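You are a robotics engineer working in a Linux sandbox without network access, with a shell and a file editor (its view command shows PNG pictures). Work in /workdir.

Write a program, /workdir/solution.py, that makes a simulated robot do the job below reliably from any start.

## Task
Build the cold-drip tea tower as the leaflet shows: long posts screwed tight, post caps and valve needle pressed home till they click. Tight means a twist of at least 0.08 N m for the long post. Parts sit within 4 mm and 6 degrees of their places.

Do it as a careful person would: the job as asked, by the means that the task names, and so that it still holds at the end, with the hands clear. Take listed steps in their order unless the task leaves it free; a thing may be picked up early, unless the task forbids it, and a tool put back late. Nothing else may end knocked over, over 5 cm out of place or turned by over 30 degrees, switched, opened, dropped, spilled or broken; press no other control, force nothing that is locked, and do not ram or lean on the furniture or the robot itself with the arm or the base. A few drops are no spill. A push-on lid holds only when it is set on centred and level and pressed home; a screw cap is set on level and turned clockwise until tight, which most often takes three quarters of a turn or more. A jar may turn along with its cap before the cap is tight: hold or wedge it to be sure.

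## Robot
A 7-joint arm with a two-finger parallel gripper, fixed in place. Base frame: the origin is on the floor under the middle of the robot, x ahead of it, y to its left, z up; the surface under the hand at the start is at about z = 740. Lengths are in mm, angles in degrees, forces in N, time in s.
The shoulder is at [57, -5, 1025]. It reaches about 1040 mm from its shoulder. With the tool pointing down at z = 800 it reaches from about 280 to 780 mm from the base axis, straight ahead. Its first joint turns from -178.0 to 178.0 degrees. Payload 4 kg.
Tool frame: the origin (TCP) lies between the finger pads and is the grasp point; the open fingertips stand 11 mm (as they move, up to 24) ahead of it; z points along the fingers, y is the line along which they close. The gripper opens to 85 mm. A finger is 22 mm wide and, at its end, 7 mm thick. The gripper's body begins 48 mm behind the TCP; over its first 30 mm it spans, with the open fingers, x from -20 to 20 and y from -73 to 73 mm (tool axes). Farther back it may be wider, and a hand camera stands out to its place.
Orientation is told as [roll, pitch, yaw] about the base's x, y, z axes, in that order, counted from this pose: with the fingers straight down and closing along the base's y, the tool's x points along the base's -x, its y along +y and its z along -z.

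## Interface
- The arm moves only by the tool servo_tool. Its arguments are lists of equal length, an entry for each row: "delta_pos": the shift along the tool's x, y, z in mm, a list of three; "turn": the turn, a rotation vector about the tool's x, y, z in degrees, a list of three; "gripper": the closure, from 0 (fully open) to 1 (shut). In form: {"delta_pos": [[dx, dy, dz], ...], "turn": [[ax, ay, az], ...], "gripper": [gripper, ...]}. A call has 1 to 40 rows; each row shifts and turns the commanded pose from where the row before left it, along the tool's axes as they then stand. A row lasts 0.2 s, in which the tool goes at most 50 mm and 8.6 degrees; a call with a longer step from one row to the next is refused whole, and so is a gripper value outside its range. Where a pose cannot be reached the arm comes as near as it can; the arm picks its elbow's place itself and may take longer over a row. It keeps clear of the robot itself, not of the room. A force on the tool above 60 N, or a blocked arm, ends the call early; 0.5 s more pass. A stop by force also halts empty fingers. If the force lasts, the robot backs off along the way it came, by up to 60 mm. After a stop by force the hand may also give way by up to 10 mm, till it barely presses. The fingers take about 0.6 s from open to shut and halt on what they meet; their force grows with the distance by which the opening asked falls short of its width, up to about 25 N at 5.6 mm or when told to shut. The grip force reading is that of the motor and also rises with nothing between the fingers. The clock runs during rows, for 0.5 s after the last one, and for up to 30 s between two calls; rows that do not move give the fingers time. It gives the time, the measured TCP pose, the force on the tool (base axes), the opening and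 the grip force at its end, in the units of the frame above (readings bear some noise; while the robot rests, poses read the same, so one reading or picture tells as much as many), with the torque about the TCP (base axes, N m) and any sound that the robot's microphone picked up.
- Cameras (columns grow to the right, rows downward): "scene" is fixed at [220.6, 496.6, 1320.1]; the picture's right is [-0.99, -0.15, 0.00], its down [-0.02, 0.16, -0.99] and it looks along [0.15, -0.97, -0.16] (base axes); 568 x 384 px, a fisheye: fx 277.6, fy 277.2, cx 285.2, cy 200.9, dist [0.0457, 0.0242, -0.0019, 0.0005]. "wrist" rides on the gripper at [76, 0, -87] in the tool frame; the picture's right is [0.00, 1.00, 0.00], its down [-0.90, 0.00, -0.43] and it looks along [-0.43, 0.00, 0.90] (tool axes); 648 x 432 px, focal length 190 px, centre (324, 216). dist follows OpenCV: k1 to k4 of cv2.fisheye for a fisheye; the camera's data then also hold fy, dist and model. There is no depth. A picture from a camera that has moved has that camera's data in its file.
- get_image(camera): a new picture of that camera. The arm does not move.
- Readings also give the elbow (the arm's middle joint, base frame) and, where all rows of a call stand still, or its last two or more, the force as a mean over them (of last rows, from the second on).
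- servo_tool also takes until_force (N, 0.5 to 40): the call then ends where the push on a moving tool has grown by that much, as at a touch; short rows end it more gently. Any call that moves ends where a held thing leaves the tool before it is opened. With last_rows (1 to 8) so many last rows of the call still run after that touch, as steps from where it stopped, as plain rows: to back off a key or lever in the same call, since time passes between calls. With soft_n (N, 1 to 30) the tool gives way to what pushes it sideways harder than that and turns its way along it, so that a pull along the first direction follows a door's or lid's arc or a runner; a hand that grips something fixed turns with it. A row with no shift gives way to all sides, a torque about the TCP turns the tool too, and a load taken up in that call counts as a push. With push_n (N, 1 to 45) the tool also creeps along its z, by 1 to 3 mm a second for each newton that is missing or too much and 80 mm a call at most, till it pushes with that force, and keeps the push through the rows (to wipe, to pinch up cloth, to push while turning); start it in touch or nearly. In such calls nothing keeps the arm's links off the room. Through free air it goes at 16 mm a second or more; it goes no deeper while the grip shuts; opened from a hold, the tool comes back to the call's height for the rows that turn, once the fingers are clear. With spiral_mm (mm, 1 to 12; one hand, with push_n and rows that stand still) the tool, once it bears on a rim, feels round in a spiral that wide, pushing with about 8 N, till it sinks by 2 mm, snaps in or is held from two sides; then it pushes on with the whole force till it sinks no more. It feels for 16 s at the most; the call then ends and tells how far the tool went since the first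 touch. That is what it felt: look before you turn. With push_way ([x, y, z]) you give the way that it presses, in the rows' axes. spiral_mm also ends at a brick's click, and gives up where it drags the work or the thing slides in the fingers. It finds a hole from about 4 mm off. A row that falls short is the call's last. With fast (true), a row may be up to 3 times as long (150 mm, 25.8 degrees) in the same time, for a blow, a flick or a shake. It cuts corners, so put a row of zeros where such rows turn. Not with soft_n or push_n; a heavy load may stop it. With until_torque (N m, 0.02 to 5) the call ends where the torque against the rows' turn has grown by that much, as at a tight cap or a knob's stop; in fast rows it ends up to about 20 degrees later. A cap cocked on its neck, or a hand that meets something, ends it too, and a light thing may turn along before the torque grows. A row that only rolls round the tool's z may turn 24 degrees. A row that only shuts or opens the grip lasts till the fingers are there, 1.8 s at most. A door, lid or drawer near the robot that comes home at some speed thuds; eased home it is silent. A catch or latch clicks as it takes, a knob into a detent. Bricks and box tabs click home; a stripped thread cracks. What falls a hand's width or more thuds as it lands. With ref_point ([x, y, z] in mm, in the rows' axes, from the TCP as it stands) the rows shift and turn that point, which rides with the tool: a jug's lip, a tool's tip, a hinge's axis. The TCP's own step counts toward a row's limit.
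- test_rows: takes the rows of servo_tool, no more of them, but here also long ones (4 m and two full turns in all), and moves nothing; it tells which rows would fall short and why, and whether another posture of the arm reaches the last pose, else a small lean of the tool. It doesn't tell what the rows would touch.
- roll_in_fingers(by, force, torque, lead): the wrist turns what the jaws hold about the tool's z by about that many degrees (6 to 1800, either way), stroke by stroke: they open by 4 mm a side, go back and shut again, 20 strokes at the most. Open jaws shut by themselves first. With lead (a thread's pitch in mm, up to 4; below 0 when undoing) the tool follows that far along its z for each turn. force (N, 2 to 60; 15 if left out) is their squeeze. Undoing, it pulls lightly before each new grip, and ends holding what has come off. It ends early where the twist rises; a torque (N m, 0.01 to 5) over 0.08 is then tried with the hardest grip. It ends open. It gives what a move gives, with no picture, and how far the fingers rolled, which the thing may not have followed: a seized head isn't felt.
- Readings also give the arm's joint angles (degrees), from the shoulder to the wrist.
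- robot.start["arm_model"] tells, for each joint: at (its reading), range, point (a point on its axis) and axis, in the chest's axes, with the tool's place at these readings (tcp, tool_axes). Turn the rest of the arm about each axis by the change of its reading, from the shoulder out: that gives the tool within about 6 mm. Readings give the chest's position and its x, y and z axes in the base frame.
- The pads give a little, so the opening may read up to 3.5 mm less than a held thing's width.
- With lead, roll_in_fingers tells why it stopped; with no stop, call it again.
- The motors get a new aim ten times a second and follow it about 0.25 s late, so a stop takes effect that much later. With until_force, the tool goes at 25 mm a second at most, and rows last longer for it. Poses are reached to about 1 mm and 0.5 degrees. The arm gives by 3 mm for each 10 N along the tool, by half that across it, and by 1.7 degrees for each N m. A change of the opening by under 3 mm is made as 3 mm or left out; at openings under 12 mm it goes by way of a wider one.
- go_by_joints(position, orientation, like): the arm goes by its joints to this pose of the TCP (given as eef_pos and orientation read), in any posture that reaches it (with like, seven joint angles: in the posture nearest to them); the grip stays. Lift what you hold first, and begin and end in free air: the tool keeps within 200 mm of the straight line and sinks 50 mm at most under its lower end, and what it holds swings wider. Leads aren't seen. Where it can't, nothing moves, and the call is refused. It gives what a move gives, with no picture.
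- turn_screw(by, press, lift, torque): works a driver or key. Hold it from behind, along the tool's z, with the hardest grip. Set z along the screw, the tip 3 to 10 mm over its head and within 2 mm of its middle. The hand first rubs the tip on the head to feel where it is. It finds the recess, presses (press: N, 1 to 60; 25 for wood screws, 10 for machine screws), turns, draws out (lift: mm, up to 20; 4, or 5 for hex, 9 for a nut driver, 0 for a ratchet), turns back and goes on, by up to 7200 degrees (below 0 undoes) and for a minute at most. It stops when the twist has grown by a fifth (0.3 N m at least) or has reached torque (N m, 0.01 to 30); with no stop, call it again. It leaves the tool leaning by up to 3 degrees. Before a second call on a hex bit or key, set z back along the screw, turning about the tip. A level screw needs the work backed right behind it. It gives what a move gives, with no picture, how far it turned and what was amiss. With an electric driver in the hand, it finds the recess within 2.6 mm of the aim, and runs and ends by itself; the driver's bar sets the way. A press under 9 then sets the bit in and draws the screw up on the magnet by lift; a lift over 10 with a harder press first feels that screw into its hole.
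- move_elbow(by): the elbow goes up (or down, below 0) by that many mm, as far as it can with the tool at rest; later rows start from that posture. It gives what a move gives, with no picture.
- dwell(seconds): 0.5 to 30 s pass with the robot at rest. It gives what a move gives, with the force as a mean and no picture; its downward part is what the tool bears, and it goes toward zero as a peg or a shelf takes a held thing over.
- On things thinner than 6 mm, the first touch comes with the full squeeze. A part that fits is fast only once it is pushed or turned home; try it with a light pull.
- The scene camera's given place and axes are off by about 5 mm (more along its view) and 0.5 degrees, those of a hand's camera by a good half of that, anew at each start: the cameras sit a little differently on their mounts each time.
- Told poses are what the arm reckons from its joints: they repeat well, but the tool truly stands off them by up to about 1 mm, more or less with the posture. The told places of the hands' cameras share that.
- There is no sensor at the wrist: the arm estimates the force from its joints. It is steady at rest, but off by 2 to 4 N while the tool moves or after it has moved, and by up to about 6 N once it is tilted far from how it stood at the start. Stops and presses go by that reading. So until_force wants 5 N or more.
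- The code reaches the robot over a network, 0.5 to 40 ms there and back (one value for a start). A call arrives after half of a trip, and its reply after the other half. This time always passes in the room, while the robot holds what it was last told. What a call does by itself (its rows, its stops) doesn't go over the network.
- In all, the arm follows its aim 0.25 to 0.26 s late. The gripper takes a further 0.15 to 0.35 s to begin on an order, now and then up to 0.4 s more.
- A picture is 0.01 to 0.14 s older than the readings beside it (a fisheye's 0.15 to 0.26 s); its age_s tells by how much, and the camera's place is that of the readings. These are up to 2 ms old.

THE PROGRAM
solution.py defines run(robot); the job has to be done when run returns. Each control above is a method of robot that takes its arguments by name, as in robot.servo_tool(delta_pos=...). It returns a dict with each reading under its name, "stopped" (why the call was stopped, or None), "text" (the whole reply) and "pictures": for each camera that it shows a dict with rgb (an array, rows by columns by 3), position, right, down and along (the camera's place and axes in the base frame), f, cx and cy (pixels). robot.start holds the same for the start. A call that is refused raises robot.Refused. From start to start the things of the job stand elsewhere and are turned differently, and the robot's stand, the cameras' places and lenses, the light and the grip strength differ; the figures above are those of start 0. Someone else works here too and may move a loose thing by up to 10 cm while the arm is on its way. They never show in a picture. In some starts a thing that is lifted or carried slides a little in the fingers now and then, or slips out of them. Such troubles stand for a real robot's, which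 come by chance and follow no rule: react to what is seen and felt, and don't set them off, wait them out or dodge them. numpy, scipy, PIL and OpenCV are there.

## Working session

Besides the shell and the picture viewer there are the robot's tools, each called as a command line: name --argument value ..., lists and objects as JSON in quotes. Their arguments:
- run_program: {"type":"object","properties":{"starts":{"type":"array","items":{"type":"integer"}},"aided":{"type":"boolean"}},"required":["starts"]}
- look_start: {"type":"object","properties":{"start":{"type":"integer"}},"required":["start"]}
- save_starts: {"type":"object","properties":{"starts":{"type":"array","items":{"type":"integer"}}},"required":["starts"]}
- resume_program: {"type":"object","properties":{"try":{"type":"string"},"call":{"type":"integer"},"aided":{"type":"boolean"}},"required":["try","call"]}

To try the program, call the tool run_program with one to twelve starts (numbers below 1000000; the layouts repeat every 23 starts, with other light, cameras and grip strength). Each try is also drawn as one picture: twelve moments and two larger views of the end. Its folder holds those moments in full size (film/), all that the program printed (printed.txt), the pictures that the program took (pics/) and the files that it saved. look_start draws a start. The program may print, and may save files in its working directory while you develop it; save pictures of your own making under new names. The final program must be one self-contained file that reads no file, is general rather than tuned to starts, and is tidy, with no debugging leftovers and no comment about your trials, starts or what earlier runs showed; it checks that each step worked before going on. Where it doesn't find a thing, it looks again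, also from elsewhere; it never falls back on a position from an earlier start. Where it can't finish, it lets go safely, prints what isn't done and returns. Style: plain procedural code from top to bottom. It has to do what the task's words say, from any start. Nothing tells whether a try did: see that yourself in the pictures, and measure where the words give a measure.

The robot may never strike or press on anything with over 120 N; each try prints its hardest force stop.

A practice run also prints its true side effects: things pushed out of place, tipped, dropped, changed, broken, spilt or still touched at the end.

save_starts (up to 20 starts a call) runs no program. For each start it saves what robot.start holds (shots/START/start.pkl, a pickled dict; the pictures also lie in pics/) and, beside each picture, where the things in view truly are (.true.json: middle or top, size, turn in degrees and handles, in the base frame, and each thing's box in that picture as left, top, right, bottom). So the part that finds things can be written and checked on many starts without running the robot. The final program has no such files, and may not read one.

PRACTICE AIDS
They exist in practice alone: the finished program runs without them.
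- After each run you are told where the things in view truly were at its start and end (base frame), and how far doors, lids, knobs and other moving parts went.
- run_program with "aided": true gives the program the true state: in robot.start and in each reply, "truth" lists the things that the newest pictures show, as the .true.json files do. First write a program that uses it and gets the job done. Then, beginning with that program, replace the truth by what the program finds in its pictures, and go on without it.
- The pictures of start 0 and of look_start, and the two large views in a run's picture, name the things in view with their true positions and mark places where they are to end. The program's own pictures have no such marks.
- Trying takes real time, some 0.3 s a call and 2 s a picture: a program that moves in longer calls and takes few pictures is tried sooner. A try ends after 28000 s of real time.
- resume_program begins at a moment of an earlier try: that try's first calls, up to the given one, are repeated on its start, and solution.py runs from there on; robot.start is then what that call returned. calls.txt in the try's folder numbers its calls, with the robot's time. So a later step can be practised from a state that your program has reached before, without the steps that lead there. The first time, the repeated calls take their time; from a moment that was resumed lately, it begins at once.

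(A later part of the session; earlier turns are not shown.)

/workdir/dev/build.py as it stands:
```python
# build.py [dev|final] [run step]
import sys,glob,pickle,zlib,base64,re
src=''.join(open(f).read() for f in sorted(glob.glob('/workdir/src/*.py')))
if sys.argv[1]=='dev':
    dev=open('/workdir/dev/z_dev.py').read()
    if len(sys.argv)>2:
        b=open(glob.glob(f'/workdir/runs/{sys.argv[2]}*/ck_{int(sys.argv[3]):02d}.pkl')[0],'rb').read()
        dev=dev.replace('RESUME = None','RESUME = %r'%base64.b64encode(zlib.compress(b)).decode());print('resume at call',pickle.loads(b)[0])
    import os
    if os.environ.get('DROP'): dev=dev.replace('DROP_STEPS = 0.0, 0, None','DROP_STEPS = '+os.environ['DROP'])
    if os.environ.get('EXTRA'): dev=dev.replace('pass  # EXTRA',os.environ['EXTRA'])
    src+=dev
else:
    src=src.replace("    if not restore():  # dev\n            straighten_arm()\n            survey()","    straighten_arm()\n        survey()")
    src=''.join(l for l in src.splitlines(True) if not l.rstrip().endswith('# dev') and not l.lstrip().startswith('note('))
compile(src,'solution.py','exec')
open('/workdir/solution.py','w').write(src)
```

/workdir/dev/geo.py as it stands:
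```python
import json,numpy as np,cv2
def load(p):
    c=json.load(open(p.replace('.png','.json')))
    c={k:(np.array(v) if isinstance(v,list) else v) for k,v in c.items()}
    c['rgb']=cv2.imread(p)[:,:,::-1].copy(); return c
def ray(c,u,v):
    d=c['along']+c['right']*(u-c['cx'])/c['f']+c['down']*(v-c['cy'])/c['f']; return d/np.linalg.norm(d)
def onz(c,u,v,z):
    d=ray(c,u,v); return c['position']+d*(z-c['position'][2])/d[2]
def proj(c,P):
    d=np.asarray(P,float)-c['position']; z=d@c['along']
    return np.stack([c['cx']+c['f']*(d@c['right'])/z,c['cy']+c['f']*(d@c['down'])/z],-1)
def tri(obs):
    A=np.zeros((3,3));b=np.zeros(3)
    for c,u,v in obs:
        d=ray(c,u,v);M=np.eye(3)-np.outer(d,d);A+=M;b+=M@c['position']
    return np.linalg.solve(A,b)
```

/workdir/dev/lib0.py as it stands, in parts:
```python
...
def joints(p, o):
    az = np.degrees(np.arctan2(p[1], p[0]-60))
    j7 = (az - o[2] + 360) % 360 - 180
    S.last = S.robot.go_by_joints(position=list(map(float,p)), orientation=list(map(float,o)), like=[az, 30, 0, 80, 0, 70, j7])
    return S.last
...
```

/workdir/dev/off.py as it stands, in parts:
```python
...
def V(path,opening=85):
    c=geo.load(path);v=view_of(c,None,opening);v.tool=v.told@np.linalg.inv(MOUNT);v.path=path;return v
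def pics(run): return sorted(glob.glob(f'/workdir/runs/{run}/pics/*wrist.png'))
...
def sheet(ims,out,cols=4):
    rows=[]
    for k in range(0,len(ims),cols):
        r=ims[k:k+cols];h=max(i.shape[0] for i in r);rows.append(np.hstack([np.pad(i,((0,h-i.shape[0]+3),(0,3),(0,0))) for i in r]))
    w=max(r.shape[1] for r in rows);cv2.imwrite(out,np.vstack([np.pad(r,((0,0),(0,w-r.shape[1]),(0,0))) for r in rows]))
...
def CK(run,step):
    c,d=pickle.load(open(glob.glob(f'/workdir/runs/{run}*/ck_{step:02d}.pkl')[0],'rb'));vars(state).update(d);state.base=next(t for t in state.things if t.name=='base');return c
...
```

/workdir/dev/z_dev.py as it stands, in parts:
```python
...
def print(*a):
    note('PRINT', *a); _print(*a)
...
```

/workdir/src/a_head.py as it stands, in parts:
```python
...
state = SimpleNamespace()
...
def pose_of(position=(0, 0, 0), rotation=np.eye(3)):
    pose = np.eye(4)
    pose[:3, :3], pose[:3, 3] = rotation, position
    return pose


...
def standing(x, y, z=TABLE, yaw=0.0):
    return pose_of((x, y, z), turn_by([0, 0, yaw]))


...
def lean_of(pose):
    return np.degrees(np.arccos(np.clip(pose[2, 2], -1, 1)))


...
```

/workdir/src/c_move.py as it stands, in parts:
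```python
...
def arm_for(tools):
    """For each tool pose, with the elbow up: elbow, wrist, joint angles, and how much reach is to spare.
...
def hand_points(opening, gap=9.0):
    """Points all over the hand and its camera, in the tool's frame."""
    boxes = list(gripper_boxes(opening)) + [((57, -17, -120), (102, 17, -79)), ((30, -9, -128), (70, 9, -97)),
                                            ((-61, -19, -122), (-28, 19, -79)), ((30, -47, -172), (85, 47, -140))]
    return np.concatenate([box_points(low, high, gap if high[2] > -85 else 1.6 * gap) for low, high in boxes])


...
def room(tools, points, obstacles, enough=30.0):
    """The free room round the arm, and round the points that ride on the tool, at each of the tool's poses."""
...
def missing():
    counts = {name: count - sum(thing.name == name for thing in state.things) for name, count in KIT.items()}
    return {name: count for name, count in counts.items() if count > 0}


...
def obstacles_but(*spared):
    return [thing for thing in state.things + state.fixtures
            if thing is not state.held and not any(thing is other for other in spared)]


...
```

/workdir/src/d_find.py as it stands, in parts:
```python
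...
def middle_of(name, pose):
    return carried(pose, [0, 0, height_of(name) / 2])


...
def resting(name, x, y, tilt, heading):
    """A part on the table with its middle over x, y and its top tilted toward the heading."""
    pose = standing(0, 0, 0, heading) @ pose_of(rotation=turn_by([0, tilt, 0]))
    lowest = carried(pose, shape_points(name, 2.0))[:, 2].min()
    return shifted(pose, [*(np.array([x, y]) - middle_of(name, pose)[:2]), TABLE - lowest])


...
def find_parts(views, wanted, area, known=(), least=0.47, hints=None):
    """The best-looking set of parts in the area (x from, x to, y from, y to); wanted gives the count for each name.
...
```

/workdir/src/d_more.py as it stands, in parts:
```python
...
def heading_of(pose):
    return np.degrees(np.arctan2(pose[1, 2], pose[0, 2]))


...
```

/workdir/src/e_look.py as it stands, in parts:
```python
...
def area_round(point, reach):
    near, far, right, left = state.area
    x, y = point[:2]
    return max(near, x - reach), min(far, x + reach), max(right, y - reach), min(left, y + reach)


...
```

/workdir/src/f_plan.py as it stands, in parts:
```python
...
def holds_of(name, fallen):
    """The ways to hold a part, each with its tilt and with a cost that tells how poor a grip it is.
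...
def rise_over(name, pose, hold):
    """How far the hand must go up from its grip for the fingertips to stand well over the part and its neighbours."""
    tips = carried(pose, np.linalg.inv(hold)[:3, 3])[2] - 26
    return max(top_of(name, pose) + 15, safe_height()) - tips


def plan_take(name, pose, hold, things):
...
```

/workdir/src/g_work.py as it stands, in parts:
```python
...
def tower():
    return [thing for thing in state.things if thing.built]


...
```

```bash
cd /workdir && cat dev/z_dev.py; cat dev/off.py; cat dev/L.py; cat src/e_look.py; grep -n -i -E "left the tool|slip" runs/073_start233/calls.txt | head; tail -130 runs/073_start233/calls.txt | head -20
```

```text
import pickle, base64, zlib, time
np.set_printoptions(precision=2, suppress=True, linewidth=200)
DOWN4 = pose_of(rotation=DOWN)
CALLS = [0]
RESUME = None
def P6(p): return np.r_[p[:3,3],turn_of(p[:3,:3])]
def AX(p): return np.r_[p[:3,3],np.degrees(p[:2,2])]
def note(*a):
    with open('log.txt', 'a') as f: _print('[%d]' % CALLS[0], *[round(float(x), 2) if isinstance(x, (float, np.floating)) else x for x in a], file=f)
_print = print
def print(*a):
    note('PRINT', *a); _print(*a)
def heard(reply):
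    if reply is getattr(state, 'last_heard', None): return
    state.last_heard = reply
    for l in reply.get('text', '').split('\n'):
        if 'sound' in l or 'heard' in l or 'click' in l or 'thud' in l: note('    SOUND', l[:200])
    if reply.get('stopped') and 'as much as was asked' not in reply['stopped']: note('    STOP', reply['stopped'][:200])
class Counting:
    def __init__(s, r): s.r = r; s.start = r.start; s.Refused = r.Refused
    def __getattr__(s, n):
        f = getattr(s.r, n)
        def g(**k):
            CALLS[0] += 1
            forced = n == 'servo_tool' and sabotage(k)
            q = f(**k)
            if forced: q = dict(q, stopped='FORCED: the held thing left the tool')
            if n != 'get_image':
                with open('moves.txt', 'a') as m: _print(CALLS[0], n, len(k.get('turn', ())), q['time_s'], q['eef_pos'], q['orientation'], 'J', q['joint angles'], 'E', q['elbow'], 'F', q['wrist_force'], q['gripper_width'], q['stopped'],
                                                         [l for l in q['text'].split('\n') if 'short' in l or 'reach' in l], file=m)
            if 'truth' in q: TRUTH.append((CALLS[0], q['truth']))
            return q
        return g
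TRUTH = []
DROP_RATE, DROP_SALT, DROP_STEPS = 0.0, 0, None
SAB = dict(step=-1, wait=None, count=0)
LOW = dict(step=-1)
def sabotage_low(k):
    import sys
    f = sys._getframe(); names = []
    while f: names.append(f.f_code.co_name); f = f.f_back
    if not state.held or 'set_in' not in names or 'lower' not in names: return False
    if LOW['step'] != state.done:
        rng = np.random.default_rng([int(state.base.pose[0, 3] // 7), state.done, DROP_SALT])
        LOW.update(step=state.done, count=0, rng=rng, wait=rng.integers(3, 6) if rng.random() < -DROP_RATE and (DROP_STEPS is None or state.done in DROP_STEPS) else None)
    LOW['count'] += 1
    if LOW['wait'] is None or LOW['count'] < LOW['wait']: return False
    LOW['wait'] = None
    row = LOW['rng'].integers(0, max(1, len(k['gripper']) // 2))
    for key in ('delta_pos', 'turn'): k[key] = k[key][:row] + [[0, 0, 0]] * 4
    k['gripper'] = [1.0 if i < row else max(0, 1 - (GRIPS[state.held.name][1] + 5) / 85) for i in range(len(k['turn']))]
    k.pop('until_force', None)
    return True
def sabotage(k):
    if DROP_RATE < 0: return sabotage_low(k)
    if not state.held or state.closure < 1 or 'until_force' in k: SAB['count'] = 0; return False
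    if SAB['step'] != state.done:
        rng = np.random.default_rng([int(state.base.pose[0, 3] // 7), state.done, DROP_SALT])
        armed = rng.random() < DROP_RATE and (DROP_STEPS is None or state.done in DROP_STEPS)
        SAB.update(step=state.done, wait=(2 if rng.random() < .92 else 3) if armed else None, rng=rng)
    SAB['count'] += 1
    n = len(k['gripper'])
    if SAB['wait'] is None or SAB['count'] < SAB['wait'] or n < 4: return False
    row = min(n - 2, SAB['rng'].integers(2, 6)) if SAB['wait'] == 2 else SAB['rng'].integers(1, max(2, n - 4))
    SAB['wait'] = None
    for key in ('delta_pos', 'turn'): k[key] = k[key][:row + 2] + [[0, 0, 0]] * 2
    k['gripper'] = [1.0 if i < row - 1 else max(0, 1 - (GRIPS[state.held.name][1] + 6) / 85) for i in range(len(k['turn']))]
    return True
RECORDS = []
def record(guess, views):
    RECORDS.append(dict(name=guess.name, at=pose_of(middle_of(guess.name, guess.pose)), guess=guess, views=[(v.told, v.told_f, v.centre, v.opening) for v in views], call=CALLS[0],
                        things=pickle.loads(pickle.dumps(state.things)), fixtures=list(state.fixtures), truth=[]))
    pickle.dump((RECORDS, state.mount, state.table_hue, state.area), open('drops.pkl', 'wb'))
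    note('  guess', guess.name, middle_of(guess.name, guess.pose).round(), round(lean_of(guess.pose)), guess.likeness)
def checkpoint():
    d = {k: v for k, v in vars(state).items() if k not in ('robot', 'reply', 'options', 'last_heard', 'tool', 'opening', 'first_views')}
    pickle.dump((CALLS[0], d), open('ck_%02d.pkl' % state.done, 'wb'))
def restore():
    if RESUME is None: return False
    CALLS[0], d = pickle.loads(zlib.decompress(base64.b64decode(RESUME)))
    vars(state).update(d)
    pass  # EXTRA
    return True
_run = run
def run(robot):
    t = time.process_time()
    try: _run(Counting(robot))
    finally:
        if TRUTH: pickle.dump(TRUTH, open('truth.pkl', 'wb'))
        print('END done', state.done, 'cpu %.0f' % (time.process_time() - t), 'time', state.reply['time_s'], 'MB', __import__('resource').getrusage(0).ru_maxrss // 1024)
# offline helpers
import sys,glob,json,os,pickle
sys.path.insert(0,'/workdir/dev')
import geo
for f in sorted(glob.glob('/workdir/src/[a-y]_*.py')): exec(compile(open(f).read(),f,'exec'),globals())
note=lambda *a:print(*a)
heard=lambda r:0
np.set_printoptions(precision=2,suppress=True,linewidth=170)
state.mount=np.zeros(7);state.first_views=[];state.maybe_there=[];state.setbacks=0
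MOUNT=pose_of([76.35,0,-86.0],np.array([[0,1,0],[-.9026,0,-.4305],[-.4305,0,.9026]]).T)
def V(path,opening=85):
    c=geo.load(path);v=view_of(c,None,opening);v.tool=v.told@np.linalg.inv(MOUNT);v.path=path;return v
def pics(run): return sorted(glob.glob(f'/workdir/runs/{run}/pics/*wrist.png'))
def overlay(v,parts,sc=4,pad=12,covers=(),box=None):
    O=[outline(v,n,p,covers) for n,p in parts];Q=[project(v,o[0]) for o in O]
    A=np.concatenate(Q+[np.zeros((0,2))])
    if box is not None: lo,hi=np.array(box[:2]),np.array(box[2:])
    elif len(A): lo=np.maximum(A.min(0)-pad,0).astype(int);hi=np.minimum(A.max(0)+pad,[648,432]).astype(int)
    else: lo,hi=np.array([0,0]),np.array([648,432])
    im=v.image[lo[1]:hi[1],lo[0]:hi[0],::-1];im=np.clip(255*(im/np.percentile(im,99.5))**.8,0,255).astype(np.uint8)
    if sc>20: sc=sc/max(im.shape[:2])
    im=cv2.resize(im,None,fx=sc,fy=sc,interpolation=cv2.INTER_CUBIC)
    for (P,N,_),q in zip(O,Q):
        if not len(P): continue
        d,w=nearest_edges(v,P,N,1)
        for p,dd,ww in zip(q,d,w): cv2.circle(im,tuple(np.round(((p-lo+.5)*sc-.5)*16).astype(int)),14,(0,255,0) if ww>.3 and abs(dd)<.7 else (0,0,255),-1,cv2.LINE_AA,4)
    return im
def sheet(ims,out,cols=4):
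    rows=[]
    for k in range(0,len(ims),cols):
        r=ims[k:k+cols];h=max(i.shape[0] for i in r);rows.append(np.hstack([np.pad(i,((0,h-i.shape[0]+3),(0,3),(0,0))) for i in r]))
    w=max(r.shape[1] for r in rows);cv2.imwrite(out,np.vstack([np.pad(r,((0,0),(0,w-r.shape[1]),(0,0))) for r in rows]))
def P6(p): return np.r_[p[:3,3],turn_of(p[:3,:3])]
def AX(p): return np.r_[p[:3,3],np.degrees(p[:2,2])]
def dims(views,name,pose,covers=(),wins=(2,1.5,1,1),free=np.array([3,3,0,0,0,1])):
    """per-rim dz, dr; poses: one pose, or a list with one for each view"""
    shape=SHAPES[name];out={}
    poses=pose if isinstance(pose,list) else [fit(views,name,pose,free,covers=covers)[0]]*len(views)
    for v,pose in zip(views,poses):
        P,N,_=outline(v,name,pose,covers,spacing=1.0)
        if not len(P): continue
        L=carried(np.linalg.inv(pose),P);d,w=nearest_edges(v,P,N,wins[0]);J=pixel_rates(v,P,N,pose)
        for i in range(len(P)):
            key=None
            for s in shape:
                o=L[i,:2]-s.at;r=np.linalg.norm(o)
                for z,rr in ((s.z0,s.r0),(s.z1,s.r1),(s.z0,s.bore),(s.z1,s.bore)):
                    if rr and abs(r-rr)<1e-3 and abs(L[i,2]-z)<1e-3: key=('rim',z,rr);oo=o/r
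                if key is None and s.r0 and s.z0<L[i,2]<s.z1 and abs(r-np.interp(L[i,2],[s.z0,s.z1],[s.r0,s.r1]))<1e-3: key=('limb',s.z0,s.r0);oo=o/r
            out.setdefault(key,[]).append([J[i,2],J[i,:2]@oo,d[i],w[i]])
    print(name,P6(poses[0]))
    for k in sorted(out):
        a=np.array(out[k]);x=np.zeros(2)
        for it in range(8):
            W=a[:,3]/(1+((a[:,2]-a[:,:2]@x)/.35)**2);H=(a[:,:2].T*W)@a[:,:2]+np.eye(2)*.3
            x=np.linalg.solve(H,(a[:,:2].T*W)@a[:,2])
        print('  ',k,'n',len(a),'good %.2f'%W.mean(),'z %.2f r %.2f'%(k[1]+x[0],k[2]+x[1]),'sd',np.sqrt(np.diag(np.linalg.inv(H)))*.7)
    return poses[0]
NAMES={'tower base':'base','shelf ring':'ring','glass carafe':'carafe','carafe funnel':'funnel','short leaf glass':'leaf glass','tall water glass':'water glass','stemmed leaf filter':'filter','drip spreader':'spreader','ice grid':'ice grid','wooden lid':'lid','post cap':'cap','long post':'long post','short post':'short post','glass holder':'holder'}
def truth_of(run):
    t=pickle.load(open(f'/workdir/runs/{run}/truth.pkl','rb'))+json.load(open(f'/workdir/shots/{int(run.split("start")[1])%23}/pics/000_wrist.true.json'))['things']+json.load(open(f'/workdir/shots/{int(run.split("start")[1])%23}/pics/000_scene.true.json'))['things']
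    out=[]
    for x in t:
        n=NAMES.get(x['name'])
        if n and not any(o.name==n and np.linalg.norm(o.c-x['centre'])<5 for o in out):
            out.append(SimpleNamespace(name=n,c=np.array(x['centre']),tilt=x['tilt'],yaw=x['yaw'],pose=standing(*x['centre'][:2],x['foot_top_z'][0],x['yaw'])))
    return out
SURVEYS=[os.path.basename(r) for r in sorted(glob.glob('/workdir/runs/014_*')) if os.path.exists(r+'/truth.pkl')]
def CK(run,step):
    c,d=pickle.load(open(glob.glob(f'/workdir/runs/{run}*/ck_{step:02d}.pkl')[0],'rb'));vars(state).update(d);state.base=next(t for t in state.things if t.name=='base');return c
def PV(run,call,opening=85):
    f=[p for p in sorted(glob.glob(f'/workdir/runs/{run}*/pics/*wrist.png')) if int(os.path.basename(p).split('_')[0])>=call]
    return V(min(f,key=lambda p:int(os.path.basename(p).split('_')[0])),opening)
def TR(run,call,name=None):
    T=pickle.load(open(glob.glob(f'/workdir/runs/{run}*/truth.pkl')[0],'rb'));t=min(T,key=lambda a:abs(a[0]-call))[1]
    return [(x['name'],x['centre'],x['tilt'],x['yaw'],x['foot_top_z']) for x in t if name is None or name in x['name']]
def raw(v,box,sc=4):
    im=v.image[box[1]:box[3],box[0]:box[2],::-1];im=np.clip(255*(im/np.percentile(im,99.5))**.7,0,255).astype(np.uint8)
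    return cv2.resize(im,None,fx=sc,fy=sc,interpolation=cv2.INTER_CUBIC)
def PV(run,call,opening=85):
    d=glob.glob(f'/workdir/runs/{run}*')[0]
    calls=[int(l.split()[0]) for l in open(d+'/calls.txt') if 'get_image' in l]
    f=sorted(glob.glob(d+'/pics/*wrist.png'),key=lambda p:int(os.path.basename(p).split('_')[0]))
    n=min(len(f)-1,len(calls));f=f[-n:];calls=calls[-n:]
    return V(f[int(np.argmin(abs(np.array(calls)-call)))],opening)
import re
def calls(run,step):
    f=glob.glob(f'/workdir/runs/{run}*')[0];t=open(f+'/log.txt' if os.path.exists(f+'/log.txt') else f+'/printed.txt').read()
    t=t.split(f'STEP {step} ')[1].split('STEP')[0];out={}
    for c,k in re.findall(r'\[(\d+)\] +(\w+)',t): out.setdefault(k,[]).append(int(c))
    w=re.findall(r'way \[([^\]]*)\].*open ([\d.]+) tilt ([\d.]+)',t)[-1]
    return out,np.array(w[0].split(),float),float(w[1]),float(w[2])
def PV(run,call,opening=85):
    d=glob.glob(f'/workdir/runs/{run}*')[0]
    calls=[int(l.split()[0]) for l in open(d+'/calls.txt') if 'get_image' in l]
    f=sorted([p for p in glob.glob(d+'/pics/*.png') if not os.path.basename(p).startswith('000')],key=lambda p:int(os.path.basename(p).split('_')[0]))
    n=min(len(f),len(calls));f=f[-n:];calls=calls[-n:]
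    return V(f[int(np.argmin(abs(np.array(calls)-call)))],opening)
def DROPS(prefix='027'):
    out=[]
    for d in sorted(glob.glob(f'/workdir/runs/{prefix}*/drops.pkl')):
        run=d.split('/')[-2];L,mount,hue,area=pickle.load(open(d,'rb'))
        files=sorted(glob.glob(f'/workdir/runs/{run}/pics/*wrist.png'));P=np.array([json.load(open(f[:-4]+'.json'))['position'] for f in files])
        for x in L:
            x['files']=[files[np.linalg.norm(P-t[0][:3,3],axis=1).argmin()] for t in x['views']]
            x.update(run=run,mount=mount,hue=hue,area=area);out.append(SimpleNamespace(**x))
    return out
def USE(d):
    state.mount,state.table_hue,state.area,state.things,state.fixtures,state.held=d.mount,d.hue,d.area,list(d.things),[f for f in d.fixtures],None
    state.base=next(t for t in state.things if t.name=='base')
    return [V(f) for f in d.files]
# L.py runprefix [pattern]: digest of the logs
import sys,glob,re
for f in sorted(glob.glob(f'/workdir/runs/{sys.argv[1]}*/log.txt')):
    print('==',f.split('/')[-2]);step=''
    for l in open(f):
        l=re.sub(r' +',' ',l.rstrip())
        if '] STEP ' in l: step=l.split('STEP ')[1];n=0
        w=l.split()[1] if len(l.split())>1 else ''
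        show=w in('PRINT','PUSH','UNTWIST','tight','LOST','gone','found','ASIDE','SOUND','NOTE','guess') and 'snap' not in l and 'thud' not in l or w=='STOP' and 'twist' not in l and 'FORCED' not in l
        if w=='held': held=l
        if w=='SLID': l=held+' SLID';show=True
        if w=='held' and float(l.split('free')[0].split()[-1])<.4 and float(l.split()[-1])<.5: show=True
        if w=='short' and float(l.split()[2])>(5 if re.search('post|cap|needle',step) else 1.8): show=True
        if w=='seated':
            v=[float(x) for x in re.findall(r'-?\d+\.\d*',l)]
            if v[2]<.45 or max(abs(v[3]),abs(v[4]))>2.2: show=True
        if w=='tower' and 'found' not in l and 'turned' not in l and float(l.split()[-1])<.5: show=True
        if len(sys.argv)>2 and re.search(sys.argv[2],step+' '+l): show=True
        if show: print('  ',step,'|',l[:170])


# ---------------------------------------------------------------- looking round

def look_over(point, turn=0.0, tilt=0.0, low=False):
    """A picture with the tool at the point, or as near to it as the arm has room; None where it has none."""
    wish = arm_terms(pose_of(point, facing(point, turn, tilt)))
    wish[1] = min(wish[1], 760)
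    changes = np.array([(side, out, up, 0, 0, lean) for side in (0, 8, -8, 16) for out in (0, -50, 50, -100, 100, -180)
                        for up in (0, 50, 100, 160, 230) for lean in (0, -15, -30)])
    changes = changes[np.argsort(np.linalg.norm(changes * [9, 1, 0.7, 0, 0, 3], axis=1))]
    tools, points = tools_from(wish + changes), np.r_[riding_points(), hand_points(85, 14.0)]
    for tool in tools[arm_for(tools).spare > 0]:
        high_enough = low or carried(tool, points)[:, 2].min() > safe_height() - 2
        if high_enough and room(tool[None], points, obstacles_but() + state.maybe_there)[0] >= 26:
            travel(tool, 85 if not state.held and state.opening < 80 else None)
            return look()
    return None


def taken(views):
    views = [view for view in views if view]
    if not views:
        raise Trouble('there is no room to look from')
    return views


def look_down(x, y, tilt=0.0, z=960.0):
    return look_over([x, y, z], -bearing([x, y]), tilt)


def sweep():
    """Pictures of the whole table, in three rows."""
    right = state.area[2] + 185
    rows = ((390, 0, np.linspace(right, 280, 4)), (490, 14, np.linspace(500, right + 40, 5)),
            (650, 22, np.linspace(right + 20, 260, 4)))
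    return taken(look_down(x, y, tilt) for x, tilt, ys in rows for y in ys)


def mark_edges(views):
    """Takes the table's far and right edges for walls, since the room's walls may stand right behind them."""
    near, far, right = table_edges(views)
    state.area = (near, far, right, 700)
    state.fixtures[1:] = [box('wall', pose_of([600, right - 505, 1000]), [2000, 500, 1000]),
                          box('wall', pose_of([far + 505, 0, 1000]), [500, 2000, 1000])]


def area_round(point, reach):
    near, far, right, left = state.area
    x, y = point[:2]
    return max(near, x - reach), min(far, x + reach), max(right, y - reach), min(left, y + reach)


def look_round(point, out=45.0, over=120.0, low=False):
    """Pictures of a place from four sides; the hand may go down among the parts only if it is told to stay low."""
    height = max(point[2] + over, 0 if low else safe_height() + 18)
    turns = np.array([-135, -45, 45, 135]) * (1 if arm_terms(state.tool)[3] < 0 else -1)
    return taken(look_over([*(point + out * facing(point, turn)[:, 0])[:2], height], turn, low=low) for turn in turns)


def find_missing(views, area, hints=()):
    """Looks for the parts that have no known place; whatever might be one gets a closer look from all sides."""
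    guesses = find_parts(views, {name: count + 2 for name, count in missing().items()}, area, state.things, 0.13, hints)
    for guess in guesses:
        if guess.name in missing():
            middle = middle_of(guess.name, guess.pose)
            views = look_round(middle)
            record(guess, views)  # dev
            state.things += find_parts(views, missing(), area_round(middle, 110), state.things, 0.42, [guess.pose])


def find_everywhere():
    """Goes over the table, and once more from other places, till no part is missing."""
    near, _, right, _ = state.area
    if missing():
        find_missing(sweep(), state.area)
    for x in (near + 150, near + 400):
        for y in np.linspace(right + 150, 450, 4):
            if missing():
                find_missing(look_round(np.array([x, y, TABLE]), 70, 200), area_round([x, y], 230))
    if missing():
        raise Trouble('not found: ' + ', '.join(missing()))


def survey():
    """Finds the table's edges, the camera's true mount, all parts and whatever else is in the way."""
    views = taken([look_down(390, -200, 14), look_down(560, -200, 22)])
    state.table_hue = table_hue(views[0])
    mark_edges(views)
    views += sweep()
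    mark_edges(views)
    wooden = find_parts(views, {'base': 1, 'ring': 2}, state.area, least=0.15)
    if not wooden:
        raise Trouble('not found: base, ring')
    calibrate(views, [(part.name, part.pose) for part in wooden], 0.01)
    state.things = find_parts(views, {'base': 1, 'ring': 2}, state.area)
    state.fixtures += find_leaflets(views, *state.area[:3])
    state.things += find_parts(views, missing(), state.area, state.things)
    if 'base' in missing():
        find_everywhere()
    base = state.base = next(thing for thing in state.things if thing.name == 'base')
    close = look_round(base.pose[:3, 3], 0)
    note('mount', state.mount)
    base.pose = calibrate(close + nearest_views(views, base.pose[:3, 3], 4), [('base', base.pose)], 3.0)[0]
    note('mount', state.mount, 'area', state.area, 'base', P6(base.pose))
    base.built = True
    for view in views:
        correct_camera(view)
    for thing in state.things:
        if not thing.built:
            near = nearest_views(views, middle_of(thing.name, thing.pose), 4)
            thing.pose, _ = settle(near, thing.name, thing.pose, 6)
    note('parts', [(thing.name, round(float(thing.likeness), 2)) for thing in state.things if thing.likeness < 0.6], missing())
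    if missing():
        find_missing(views, state.area)
        find_everywhere()
    state.fixtures += find_other_things(views, state.area)
    state.first_views = [without_parts(view, state.things) for view in views]


def covers_near(point, reach=260.0):
    """The parts round a point that one cannot see through."""
    covers = [(thing.name, thing.pose) for thing in state.things if thing is not state.held
              and thing.name not in GLASSES and np.linalg.norm((thing.pose[:3, 3] - point)[:2]) < reach]
    return covers + ([(state.held.name, state.tool @ state.in_hand)] if state.held else [])


def covers_of(thing):
    return [cover for cover in covers_near(thing.pose[:3, 3], 200) if cover[1] is not thing.pose]


def tell_ends_apart(needle):
    """A lying needle shows only from close by which end is its pointed tip."""
    views = look_round(middle_of('needle', needle.pose), -40, 45, low=True)
    pose, _ = fit(views, 'needle', needle.pose, [2, 2, 1, 1, 1, 1], pose_of(middle_of('needle', needle.pose)))
    note('  ends', AX(pose), ends_match(views, 'needle', pose) - ends_match(views, 'needle', flipped('needle', pose)))
    record(SimpleNamespace(name='needle', pose=pose, likeness=-1), views)  # dev
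    if ends_match(views, 'needle', flipped('needle', pose)) > ends_match(views, 'needle', pose):
        needle.pose = flipped('needle', needle.pose)


def leaning_needle(views, seat, covers):
    """Fits a needle that stands loose in the water glass and leans on its rim. Gives its pose and share."""
    feet = [np.array([x, y, 8]) for x in span(16, 4) for y in span(16, 4) if np.hypot(x, y) < 19]
    rims = turn_by(np.outer(np.arange(0, 360, 5), UP)) @ [22, 0, 91]
    poses = np.array([pose_of(seat[:3, 3] + foot, turn_by(lean_to(unit(rim - foot)))) for foot in feet for rim in rims])
    best = poses[np.argsort(-outline_scores(views, 'needle', seat, poses @ np.linalg.inv(seat), covers))[:25]]
    return best_of(fit(views, 'needle', pose, [2, 2, 1.5, 2, 2, 0], pose_of(middle_of('needle', pose)), covers)
                   for pose in best)


def find_on_tower(name, seat):
    """Looks for a missing part in its seat, and then round about it.

    A faint outline will do for a glass, or where the colour backs it up; but steel has about the colour of glass.
    """
    middle = middle_of(name, seat)
    views, covers = look_round(middle), covers_near(middle, 200)
    pose, share = fit(views, name, shifted(seat, 2 * UP), [1, 1, 3, 0, 0, 0], covers=covers, windows=(3, 2, 1.5, 1, 1))
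    if name == 'needle':
        pose, share = best_of([(pose, share), leaning_needle(views, seat, covers)])
    backed = name not in ('filter', 'ice grid') and colour_match(views, name, pose, covers)[0] > 0.5
    note('  in seat?', (pose - seat)[:3, 3], share, colour_match(views, name, pose, covers))
    if share > (0.45 if backed or name in GLASSES else 0.67):
        state.things.append(SimpleNamespace(name=name, pose=pose, likeness=share, built=False))
    else:
        find_missing(views, area_round(middle, 150), [seat])


def find_again(name, seat):
    """Looks for the parts that are no longer where they were: first round that place, then everywhere.

    The part that is due may have dropped into its seat, so the hand keeps clear of that.
    """
    state.maybe_there = [SimpleNamespace(name=name, pose=seat)] * (name in missing())
    count = len(state.things)
    below = np.array([*state.last_seen[:2, 3], TABLE])
    if name in missing() and np.linalg.norm((below - seat[:3, 3])[:2]) < 100:
        find_on_tower(name, seat)
    if missing():
        find_missing(look_round(below, 70, 200), area_round(below, 260), [state.last_seen, seat])
    find_everywhere()
    state.maybe_there = []
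    for part in state.things[count:]:
        if part.name == 'needle' and lean_of(part.pose) > 35:
            tell_ends_apart(part)
    note('found again', [(thing.name, middle_of(thing.name, thing.pose).round(), round(lean_of(thing.pose)), round(heading_of(thing.pose)), round(float(thing.likeness), 2)) for thing in state.things[count:]])


def shows(score, least):
    """Tells whether a look's score is good enough. Shadow or glare may keep it low, so less will do after setbacks."""
    return score > least * np.interp(state.setbacks, [1, 4], [1, 0.5])


def spotted(view, part, reach):
    """Where a loose part shows about at its known place, by its colour or, as in glare, by a clear outline; or None."""
    covers = covers_of(part)
    pose, alike = settle([view], part.name, part.pose, reach, covers)
    share = fit([view], part.name, pose, [0.3, 0.3, 0, 0, 0, 0], covers=covers, windows=(1, 1))[1]
    if alike < 0.45: note('  faint', part.name, alike, share)  # dev
    return pose if shows(alike, 0.28) or share > 0.58 else None


def gone_from(view, point):
    """The loose parts round a point that the picture should show and does not."""
    near = [part for part in state.things if not part.built and np.linalg.norm((part.pose[:3, 3] - point)[:2]) < 200]
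    due = [part for part in near
           if in_sight(view, carried(part.pose, body_points(part.name)), covers_of(part), 15).mean() > 0.8]
    return [part for part in due if spotted(view, part, 3) is None]
571 1184.4 s servo_tool
572 1187.3 s servo_tool
573 1187.3 s get_image
574 1189.1 s servo_tool
575 1190.5 s servo_tool
576 1191.9 s servo_tool
577 1193.0 s servo_tool
578 1197.6 s servo_tool
579 1199.3 s servo_tool
580 1199.4 s get_image
581 1202.6 s servo_tool
582 1202.6 s get_image
583 1206.0 s servo_tool
584 1206.0 s get_image
585 1209.2 s servo_tool
586 1209.2 s get_image
587 1214.4 s servo_tool
588 1214.4 s get_image
589 1218.4 s servo_tool
590 1218.4 s get_image
```

```bash
cd /workdir && python dev/build.py dev
```

```text
(no output)
```

run_program --starts '[233]' --aided true

```text
start 233: the program ran to its end; ended at 1162 s after 573 calls; force stops 0; side effects: none; picture: runs/074_start233/film.png
truly, at the start (base frame, mm): tower base middle [581.0, -85.0, 757.0], turned -92.0 degrees; short post middle [456.0, 308.0, 791.0], turned 103.0 degrees; short post middle [505.0, 320.0, 791.0], turned 103.0 degrees; short post middle [553.0, 331.0, 791.0], turned 103.0 degrees; shelf ring middle [443.0, 135.0, 747.0], turned 111.0 degrees; shelf ring middle [638.0, 157.0, 747.0], turned 164.0 degrees; glass carafe middle [485.0, -257.0, 779.0], turned 8.0 degrees; carafe funnel middle [383.0, -39.0, 748.0], turned 131.0 degrees; short leaf glass middle [688.0, -249.0, 776.0], turned -61.0 degrees; tall water glass middle [693.0, -571.0, 787.0], turned -22.0 degrees; stemmed leaf filter middle [526.0, -499.0, 777.0], turned 129.0 degrees; drip spreader middle [376.0, -301.0, 748.0], turned -25.0 degrees; ice grid middle [806.0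, -227.0, 773.0], turned -99.0 degrees; wooden lid middle [474.0, -416.0, 748.0], turned 77.0 degrees; long post middle [445.0, 355.0, 827.0], turned 103.0 degrees; post cap middle [391.0, -169.0, 750.0], turned 43.0 degrees
truly, at the end (base frame, mm): tower base middle [581.0, -85.0, 757.0], turned -92.0 degrees; short post middle [647.0, -87.0, 959.0], turned 56.0 degrees; short post middle [550.0, -26.0, 959.0], turned 67.0 degrees; shelf ring middle [582.0, -85.0, 987.0], turned 148.0 degrees; shelf ring middle [581.0, -84.0, 906.0], turned 148.0 degrees; glass carafe middle [580.0, -85.0, 803.0], turned -17.0 degrees; carafe funnel middle [579.0, -85.0, 843.0], turned 134.0 degrees; short leaf glass middle [582.0, -84.0, 894.0], turned -48.0 degrees; tall water glass middle [582.0, -85.0, 1003.0], turned 8.0 degrees; drip spreader middle [581.0, -85.0, 932.0], turned 13.0 degrees; ice grid middle [581.0, -85.0, 1031.0], turned -91.0 degrees; wooden lid middle [581.0, -84.0, 1052.0], turned 115.0 degrees; long post middle [546.0, -141.0, 845.0], turned 44.0 degrees; post cap middle [550.0, -26.0, 1005.0], turned 110.0 degrees; long post middle [550.0, -26.0, 845.0], turned 68.0 degrees; post cap middle [546.0, -141.0, 1005.0], turned 12.0 degrees
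Trouble: the fingers met something
END done 20 cpu 64 time 1161.7 MB 358
```

```bash
cd /workdir && cat > dev/z1.py <<'E'
exec(open('/workdir/dev/off.py').read())
import time
CK('074',18)
print(state.area,[(f.name,f.pose[:3,3].round(),f.half_size) for f in state.fixtures if f.name!='leaflet'])
print([(f.pose@[-60,0,-155,1])[:2].round() for f in state.fixtures if f.name=='leaflet'])
print([(t.name,t.pose[:3,3].round()) for t in state.things if not t.built])
g=next(t for t in state.things if t.name=='ice grid')
things=obstacles_but(g)
for h in range(0,360,30):
    pose=resting('ice grid',800,-52,106,h);t=time.time()
    n=[(k,round(w.merit,1)) for k,(hold,tilt,c) in enumerate(holds_of('ice grid',True)) if abs(tilt-106)<73 for w in [plan_take('ice grid',pose,hold,things)] if w.merit>-99]
    print(h,len(n),n[:4],round(time.time()-t,1))
E
python dev/z1.py; ls runs/073_start233/pics | tail -3
```

```text
(np.float64(328.0), np.float64(1018.0), np.float64(-682.0), 700) [('table', array([600.,   0., 690.]), array([2000., 2000.,   50.])), ('wall', array([  600., -1187.,  1000.]), array([2000.,  500., 1000.])), ('wall', array([1523.,    0., 1000.]), array([ 500., 2000., 1000.])), ('other', array([473., 339., 755.]), array([104.35,  54.21,  15.  ])), ('other', array([536., 570., 780.]), array([ 66.87, 156.31,  40.  ])), ('other', array([ 655., -408.,  755.]), array([91.5, 37.5, 15. ]))]
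[array([769.,  14.]), array([769.,  59.]), array([769., 104.]), array([769., 149.]), array([772., 194.]), array([778., 239.]), array([781., 284.]), array([784., 329.]), array([787., 374.]), array([790., 419.]), array([793., 464.]), array([817., 509.]), array([817., 554.]), array([817., 599.]), array([817., 644.]), array([817., 689.]), array([817., 734.]), array([778., 779.]), array([778., 824.]), array([778., 869.]), array([778., 914.])]
[('lid', array([ 475., -417.,  740.])), ('ice grid', array([ 807., -226.,  740.]))]
0 0 [] 3.5
30 2 [(205, np.float64(2.3)), (207, np.float64(1.6))] 4.1
60 16 [(185, np.float64(-11.4)), (187, np.float64(-13.2)), (189, np.float64(-4.6)), (191, np.float64(-6.5))] 4.9
90 12 [(176, np.float64(-6.7)), (177, np.float64(-7.1)), (178, np.float64(-6.7)), (179, np.float64(-7.1))] 4.8
120 0 [] 4.6
150 0 [] 4.3
180 0 [] 4.0
210 10 [(129, np.float64(-13.1)), (131, np.float64(-14.2)), (133, np.float64(-13.7)), (149, np.float64(-8.0))] 4.7
240 47 [(75, np.float64(14.8)), (79, np.float64(17.0)), (83, np.float64(17.0)), (85, np.float64(17.0))] 4.8
270 34 [(128, np.float64(-6.5)), (129, np.float64(-8.3)), (130, np.float64(-7.6)), (131, np.float64(-9.3))] 4.8
300 4 [(196, np.float64(-5.5)), (197, np.float64(-7.0)), (198, np.float64(-5.9)), (199, np.float64(-7.4))] 4.5
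330 0 [] 3.7
742_wrist.png
744_wrist.json
744_wrist.png
```

```bash
cd /workdir && cat > dev/z2.py <<'E'
exec(open('/workdir/dev/off.py').read())
CK('074',18)
state.things=[t for t in state.things if t.name!='ice grid']
P=pics('073_start233');P.sort(key=lambda p:int(os.path.basename(p).split('_')[0]))
views=[V(p) for p in P[-4:]]
print([v.tool[:3,3].round() for v in views])
f=find_parts(views,missing(),area_round([800,-52],110),state.things,0.42,[])
for t in f: print(t.name,middle_of(t.name,t.pose),lean_of(t.pose),heading_of(t.pose),t.likeness)
pickle.dump(f[0].pose,open('/workdir/dev/grid233.pkl','wb'))
sheet([v.image[...,::-1] for v in views],'/workdir/v/z2.png',2)
E
python dev/z2.py
```

```text
[array([815., -88., 926.]), array([815., -84., 926.]), array([821., -22., 927.]), array([770., -17., 876.])]
ice grid [799.75 -51.92 756.13] 106.00000415340489 114.11460270985906 0.7672138146832186
```

View /workdir/v/z2.png

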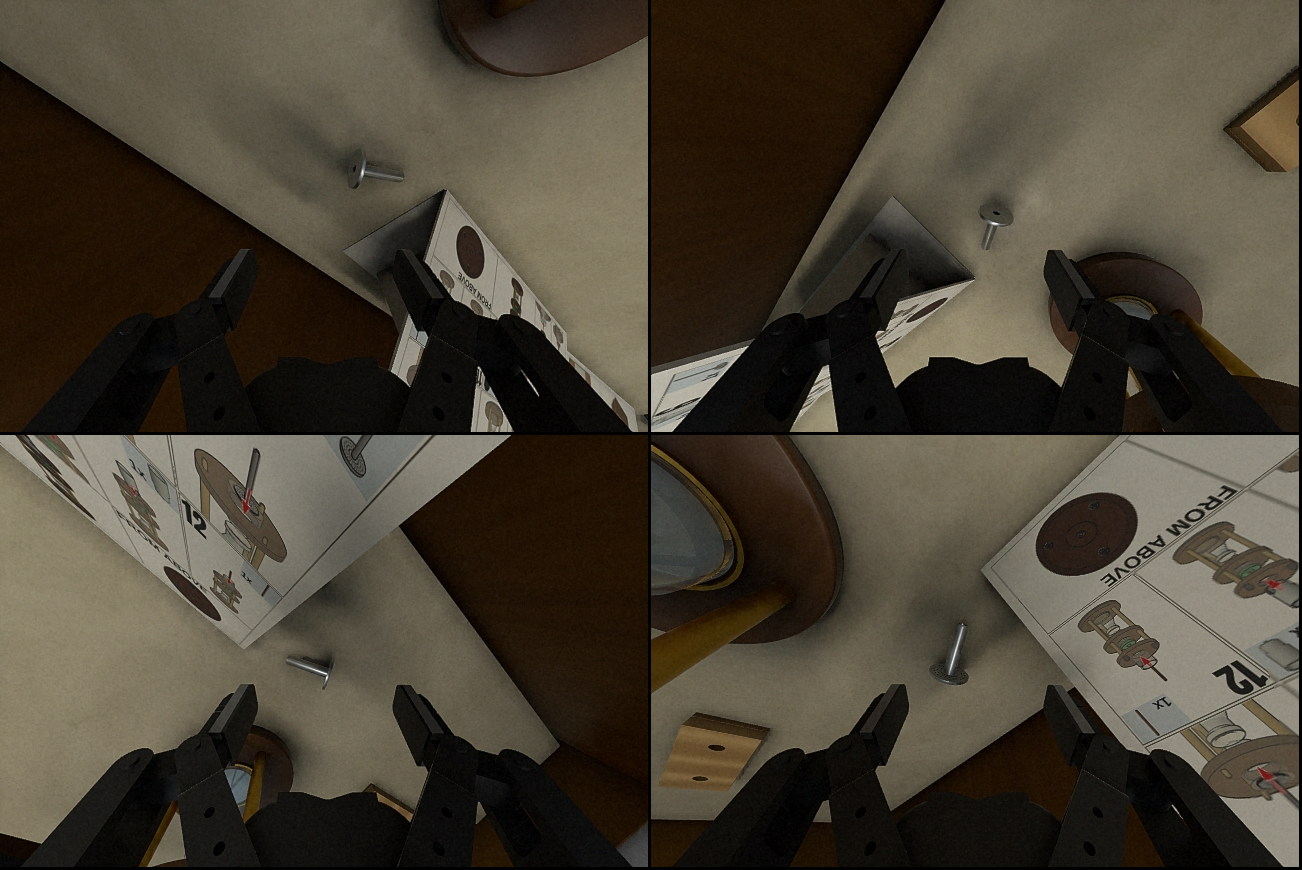

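```bash
cd /workdir && cat > dev/z3.py <<'E'
exec(open('/workdir/dev/off.py').read())
CK('074',18)
g=next(t for t in state.things if t.name=='ice grid');g.pose=pose=pickle.load(open('/workdir/dev/grid233.pkl','rb'))
things=obstacles_but(g);name='ice grid'
rows=[]
for k,(hold,tilt,c) in enumerate(holds_of(name,True)):
    if abs(tilt-106)>60: continue
    spins=np.arange(0,360,5)
    tools=np.array([pose@standing(0,0,0,s)@np.linalg.inv(hold) for s in spins])
    arm=arm_for(tools);leans=np.array([180-lean_of(t) for t in tools])
    ok=(abs(arm.joints[:,6])<=150-.2*leans)&(leans<73)&(abs(tools[:,2,1])<.7)&(arm.spare>-15)
    if not ok.any(): continue
    T=tools[ok];pts=hand_points(24)
    tab=room(T,pts,[things[[t.name for t in things].index('table')]])
    tw=room(T,pts,tower());lf=room(T,pts,[t for t in things if t.name=='leaflet'])
    up=pose_of([0,0,rise_over(name,pose,hold)])@T
    for i in range(len(T)):
        rows.append((min(tab[i]+5,tw[i],lf[i],arm.spare[ok][i]+5),k,tilt,T[i,2,1],leans[ok][i],arm.spare[ok][i],arm_for(up).spare[i],tab[i],tw[i],lf[i],room(up[i:i+1],pts,things)[0],arm.joints[ok][i,6]))
rows.sort(reverse=True)
print('min k tilt roll lean spare spareup table tower leaf up j7')
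for r in rows[:25]: print(np.array(r))
E
python dev/z3.py
```

```text
min k tilt roll lean spare spareup table tower leaf up j7
[ 15.43 213.   114.    -0.55  33.75  73.83  57.6   10.43  17.52  30.    30.   -10.71]
[ 14.92 213.   114.    -0.48  29.24  59.29  40.77  11.54  14.92  30.    30.   -20.92]
[ 14.38 215.   114.    -0.55  33.75  73.1   57.37   9.38  16.8   30.    30.   -10.78]
[ 14.16 215.   114.    -0.48  29.24  58.63  40.63  10.44  14.16  30.    30.   -20.97]
[ 13.64 213.   114.    -0.62  38.3   71.07  72.88   9.43  13.64  30.    30.     0.29]
[ 13.22 215.   114.    -0.62  38.3   71.11  72.54   8.46  13.22  30.    30.     0.19]
[ 12.6  229.   124.    -0.48  32.4   21.36   5.49   7.6   15.72  30.    30.   -22.62]
[ 12.58 233.   124.    -0.48  32.4   11.2   -2.97   7.58  16.68  30.    30.   -24.09]
[ 11.65 233.   124.    -0.55  36.2   23.37  11.13   6.65  27.07  30.    30.   -15.73]
[ 11.57 213.   114.    -0.41  24.77  42.9   22.61  12.77  11.57  30.    30.   -30.02]
[ 11.49 229.   124.    -0.55  36.2   33.89  20.1    6.49  25.24  30.    30.   -14.16]
[ 10.94 215.   114.    -0.41  24.77  42.33  22.58  11.62  10.94  30.    30.   -30.05]
[ 10.87 233.   124.    -0.62  40.13  33.74  23.84   5.87  29.26  30.    30.    -7.28]
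[ 10.5  229.   124.    -0.62  40.13  44.59  33.32   5.5   26.3   30.    30.    -5.51]
[ 10.31 213.   114.    -0.68  42.86  62.4   71.54   8.57  10.31  30.    27.9   11.48]
[ 10.24 233.   124.    -0.68  44.14  42.16  34.97   5.24  28.75  30.    30.     1.17]
[  9.65 215.   114.    -0.68  42.86  62.45  71.48   7.67   9.65  30.    28.8   11.36]
[  9.64 229.   124.    -0.68  44.14  53.27  44.94   4.64  24.95  30.    30.     3.17]
[  9.28 209.   114.    -0.55  33.75  78.54  65.26   7.06   9.28  30.    30.    -9.75]
[  9.24 225.   124.    -0.48  32.4   29.35  13.22   4.24  12.27  26.87  30.   -21.62]
[  9.22 231.   124.    -0.48  32.4   19.29   4.88   4.22  12.96  30.    30.   -22.89]
[  8.92 209.   114.    -0.48  29.24  67.04  48.16   8.18   8.92  29.59  30.   -20.33]
[  8.89 211.   114.    -0.55  33.75  78.57  65.02   6.02   8.89  30.    30.    -9.82]
[  8.29 231.   124.    -0.55  36.2   31.6   19.2    3.29  22.61  30.    30.   -14.47]
[  8.18 211.   114.    -0.48  29.24  66.37  48.04   7.08   8.18  29.5   30.   -20.37]
```

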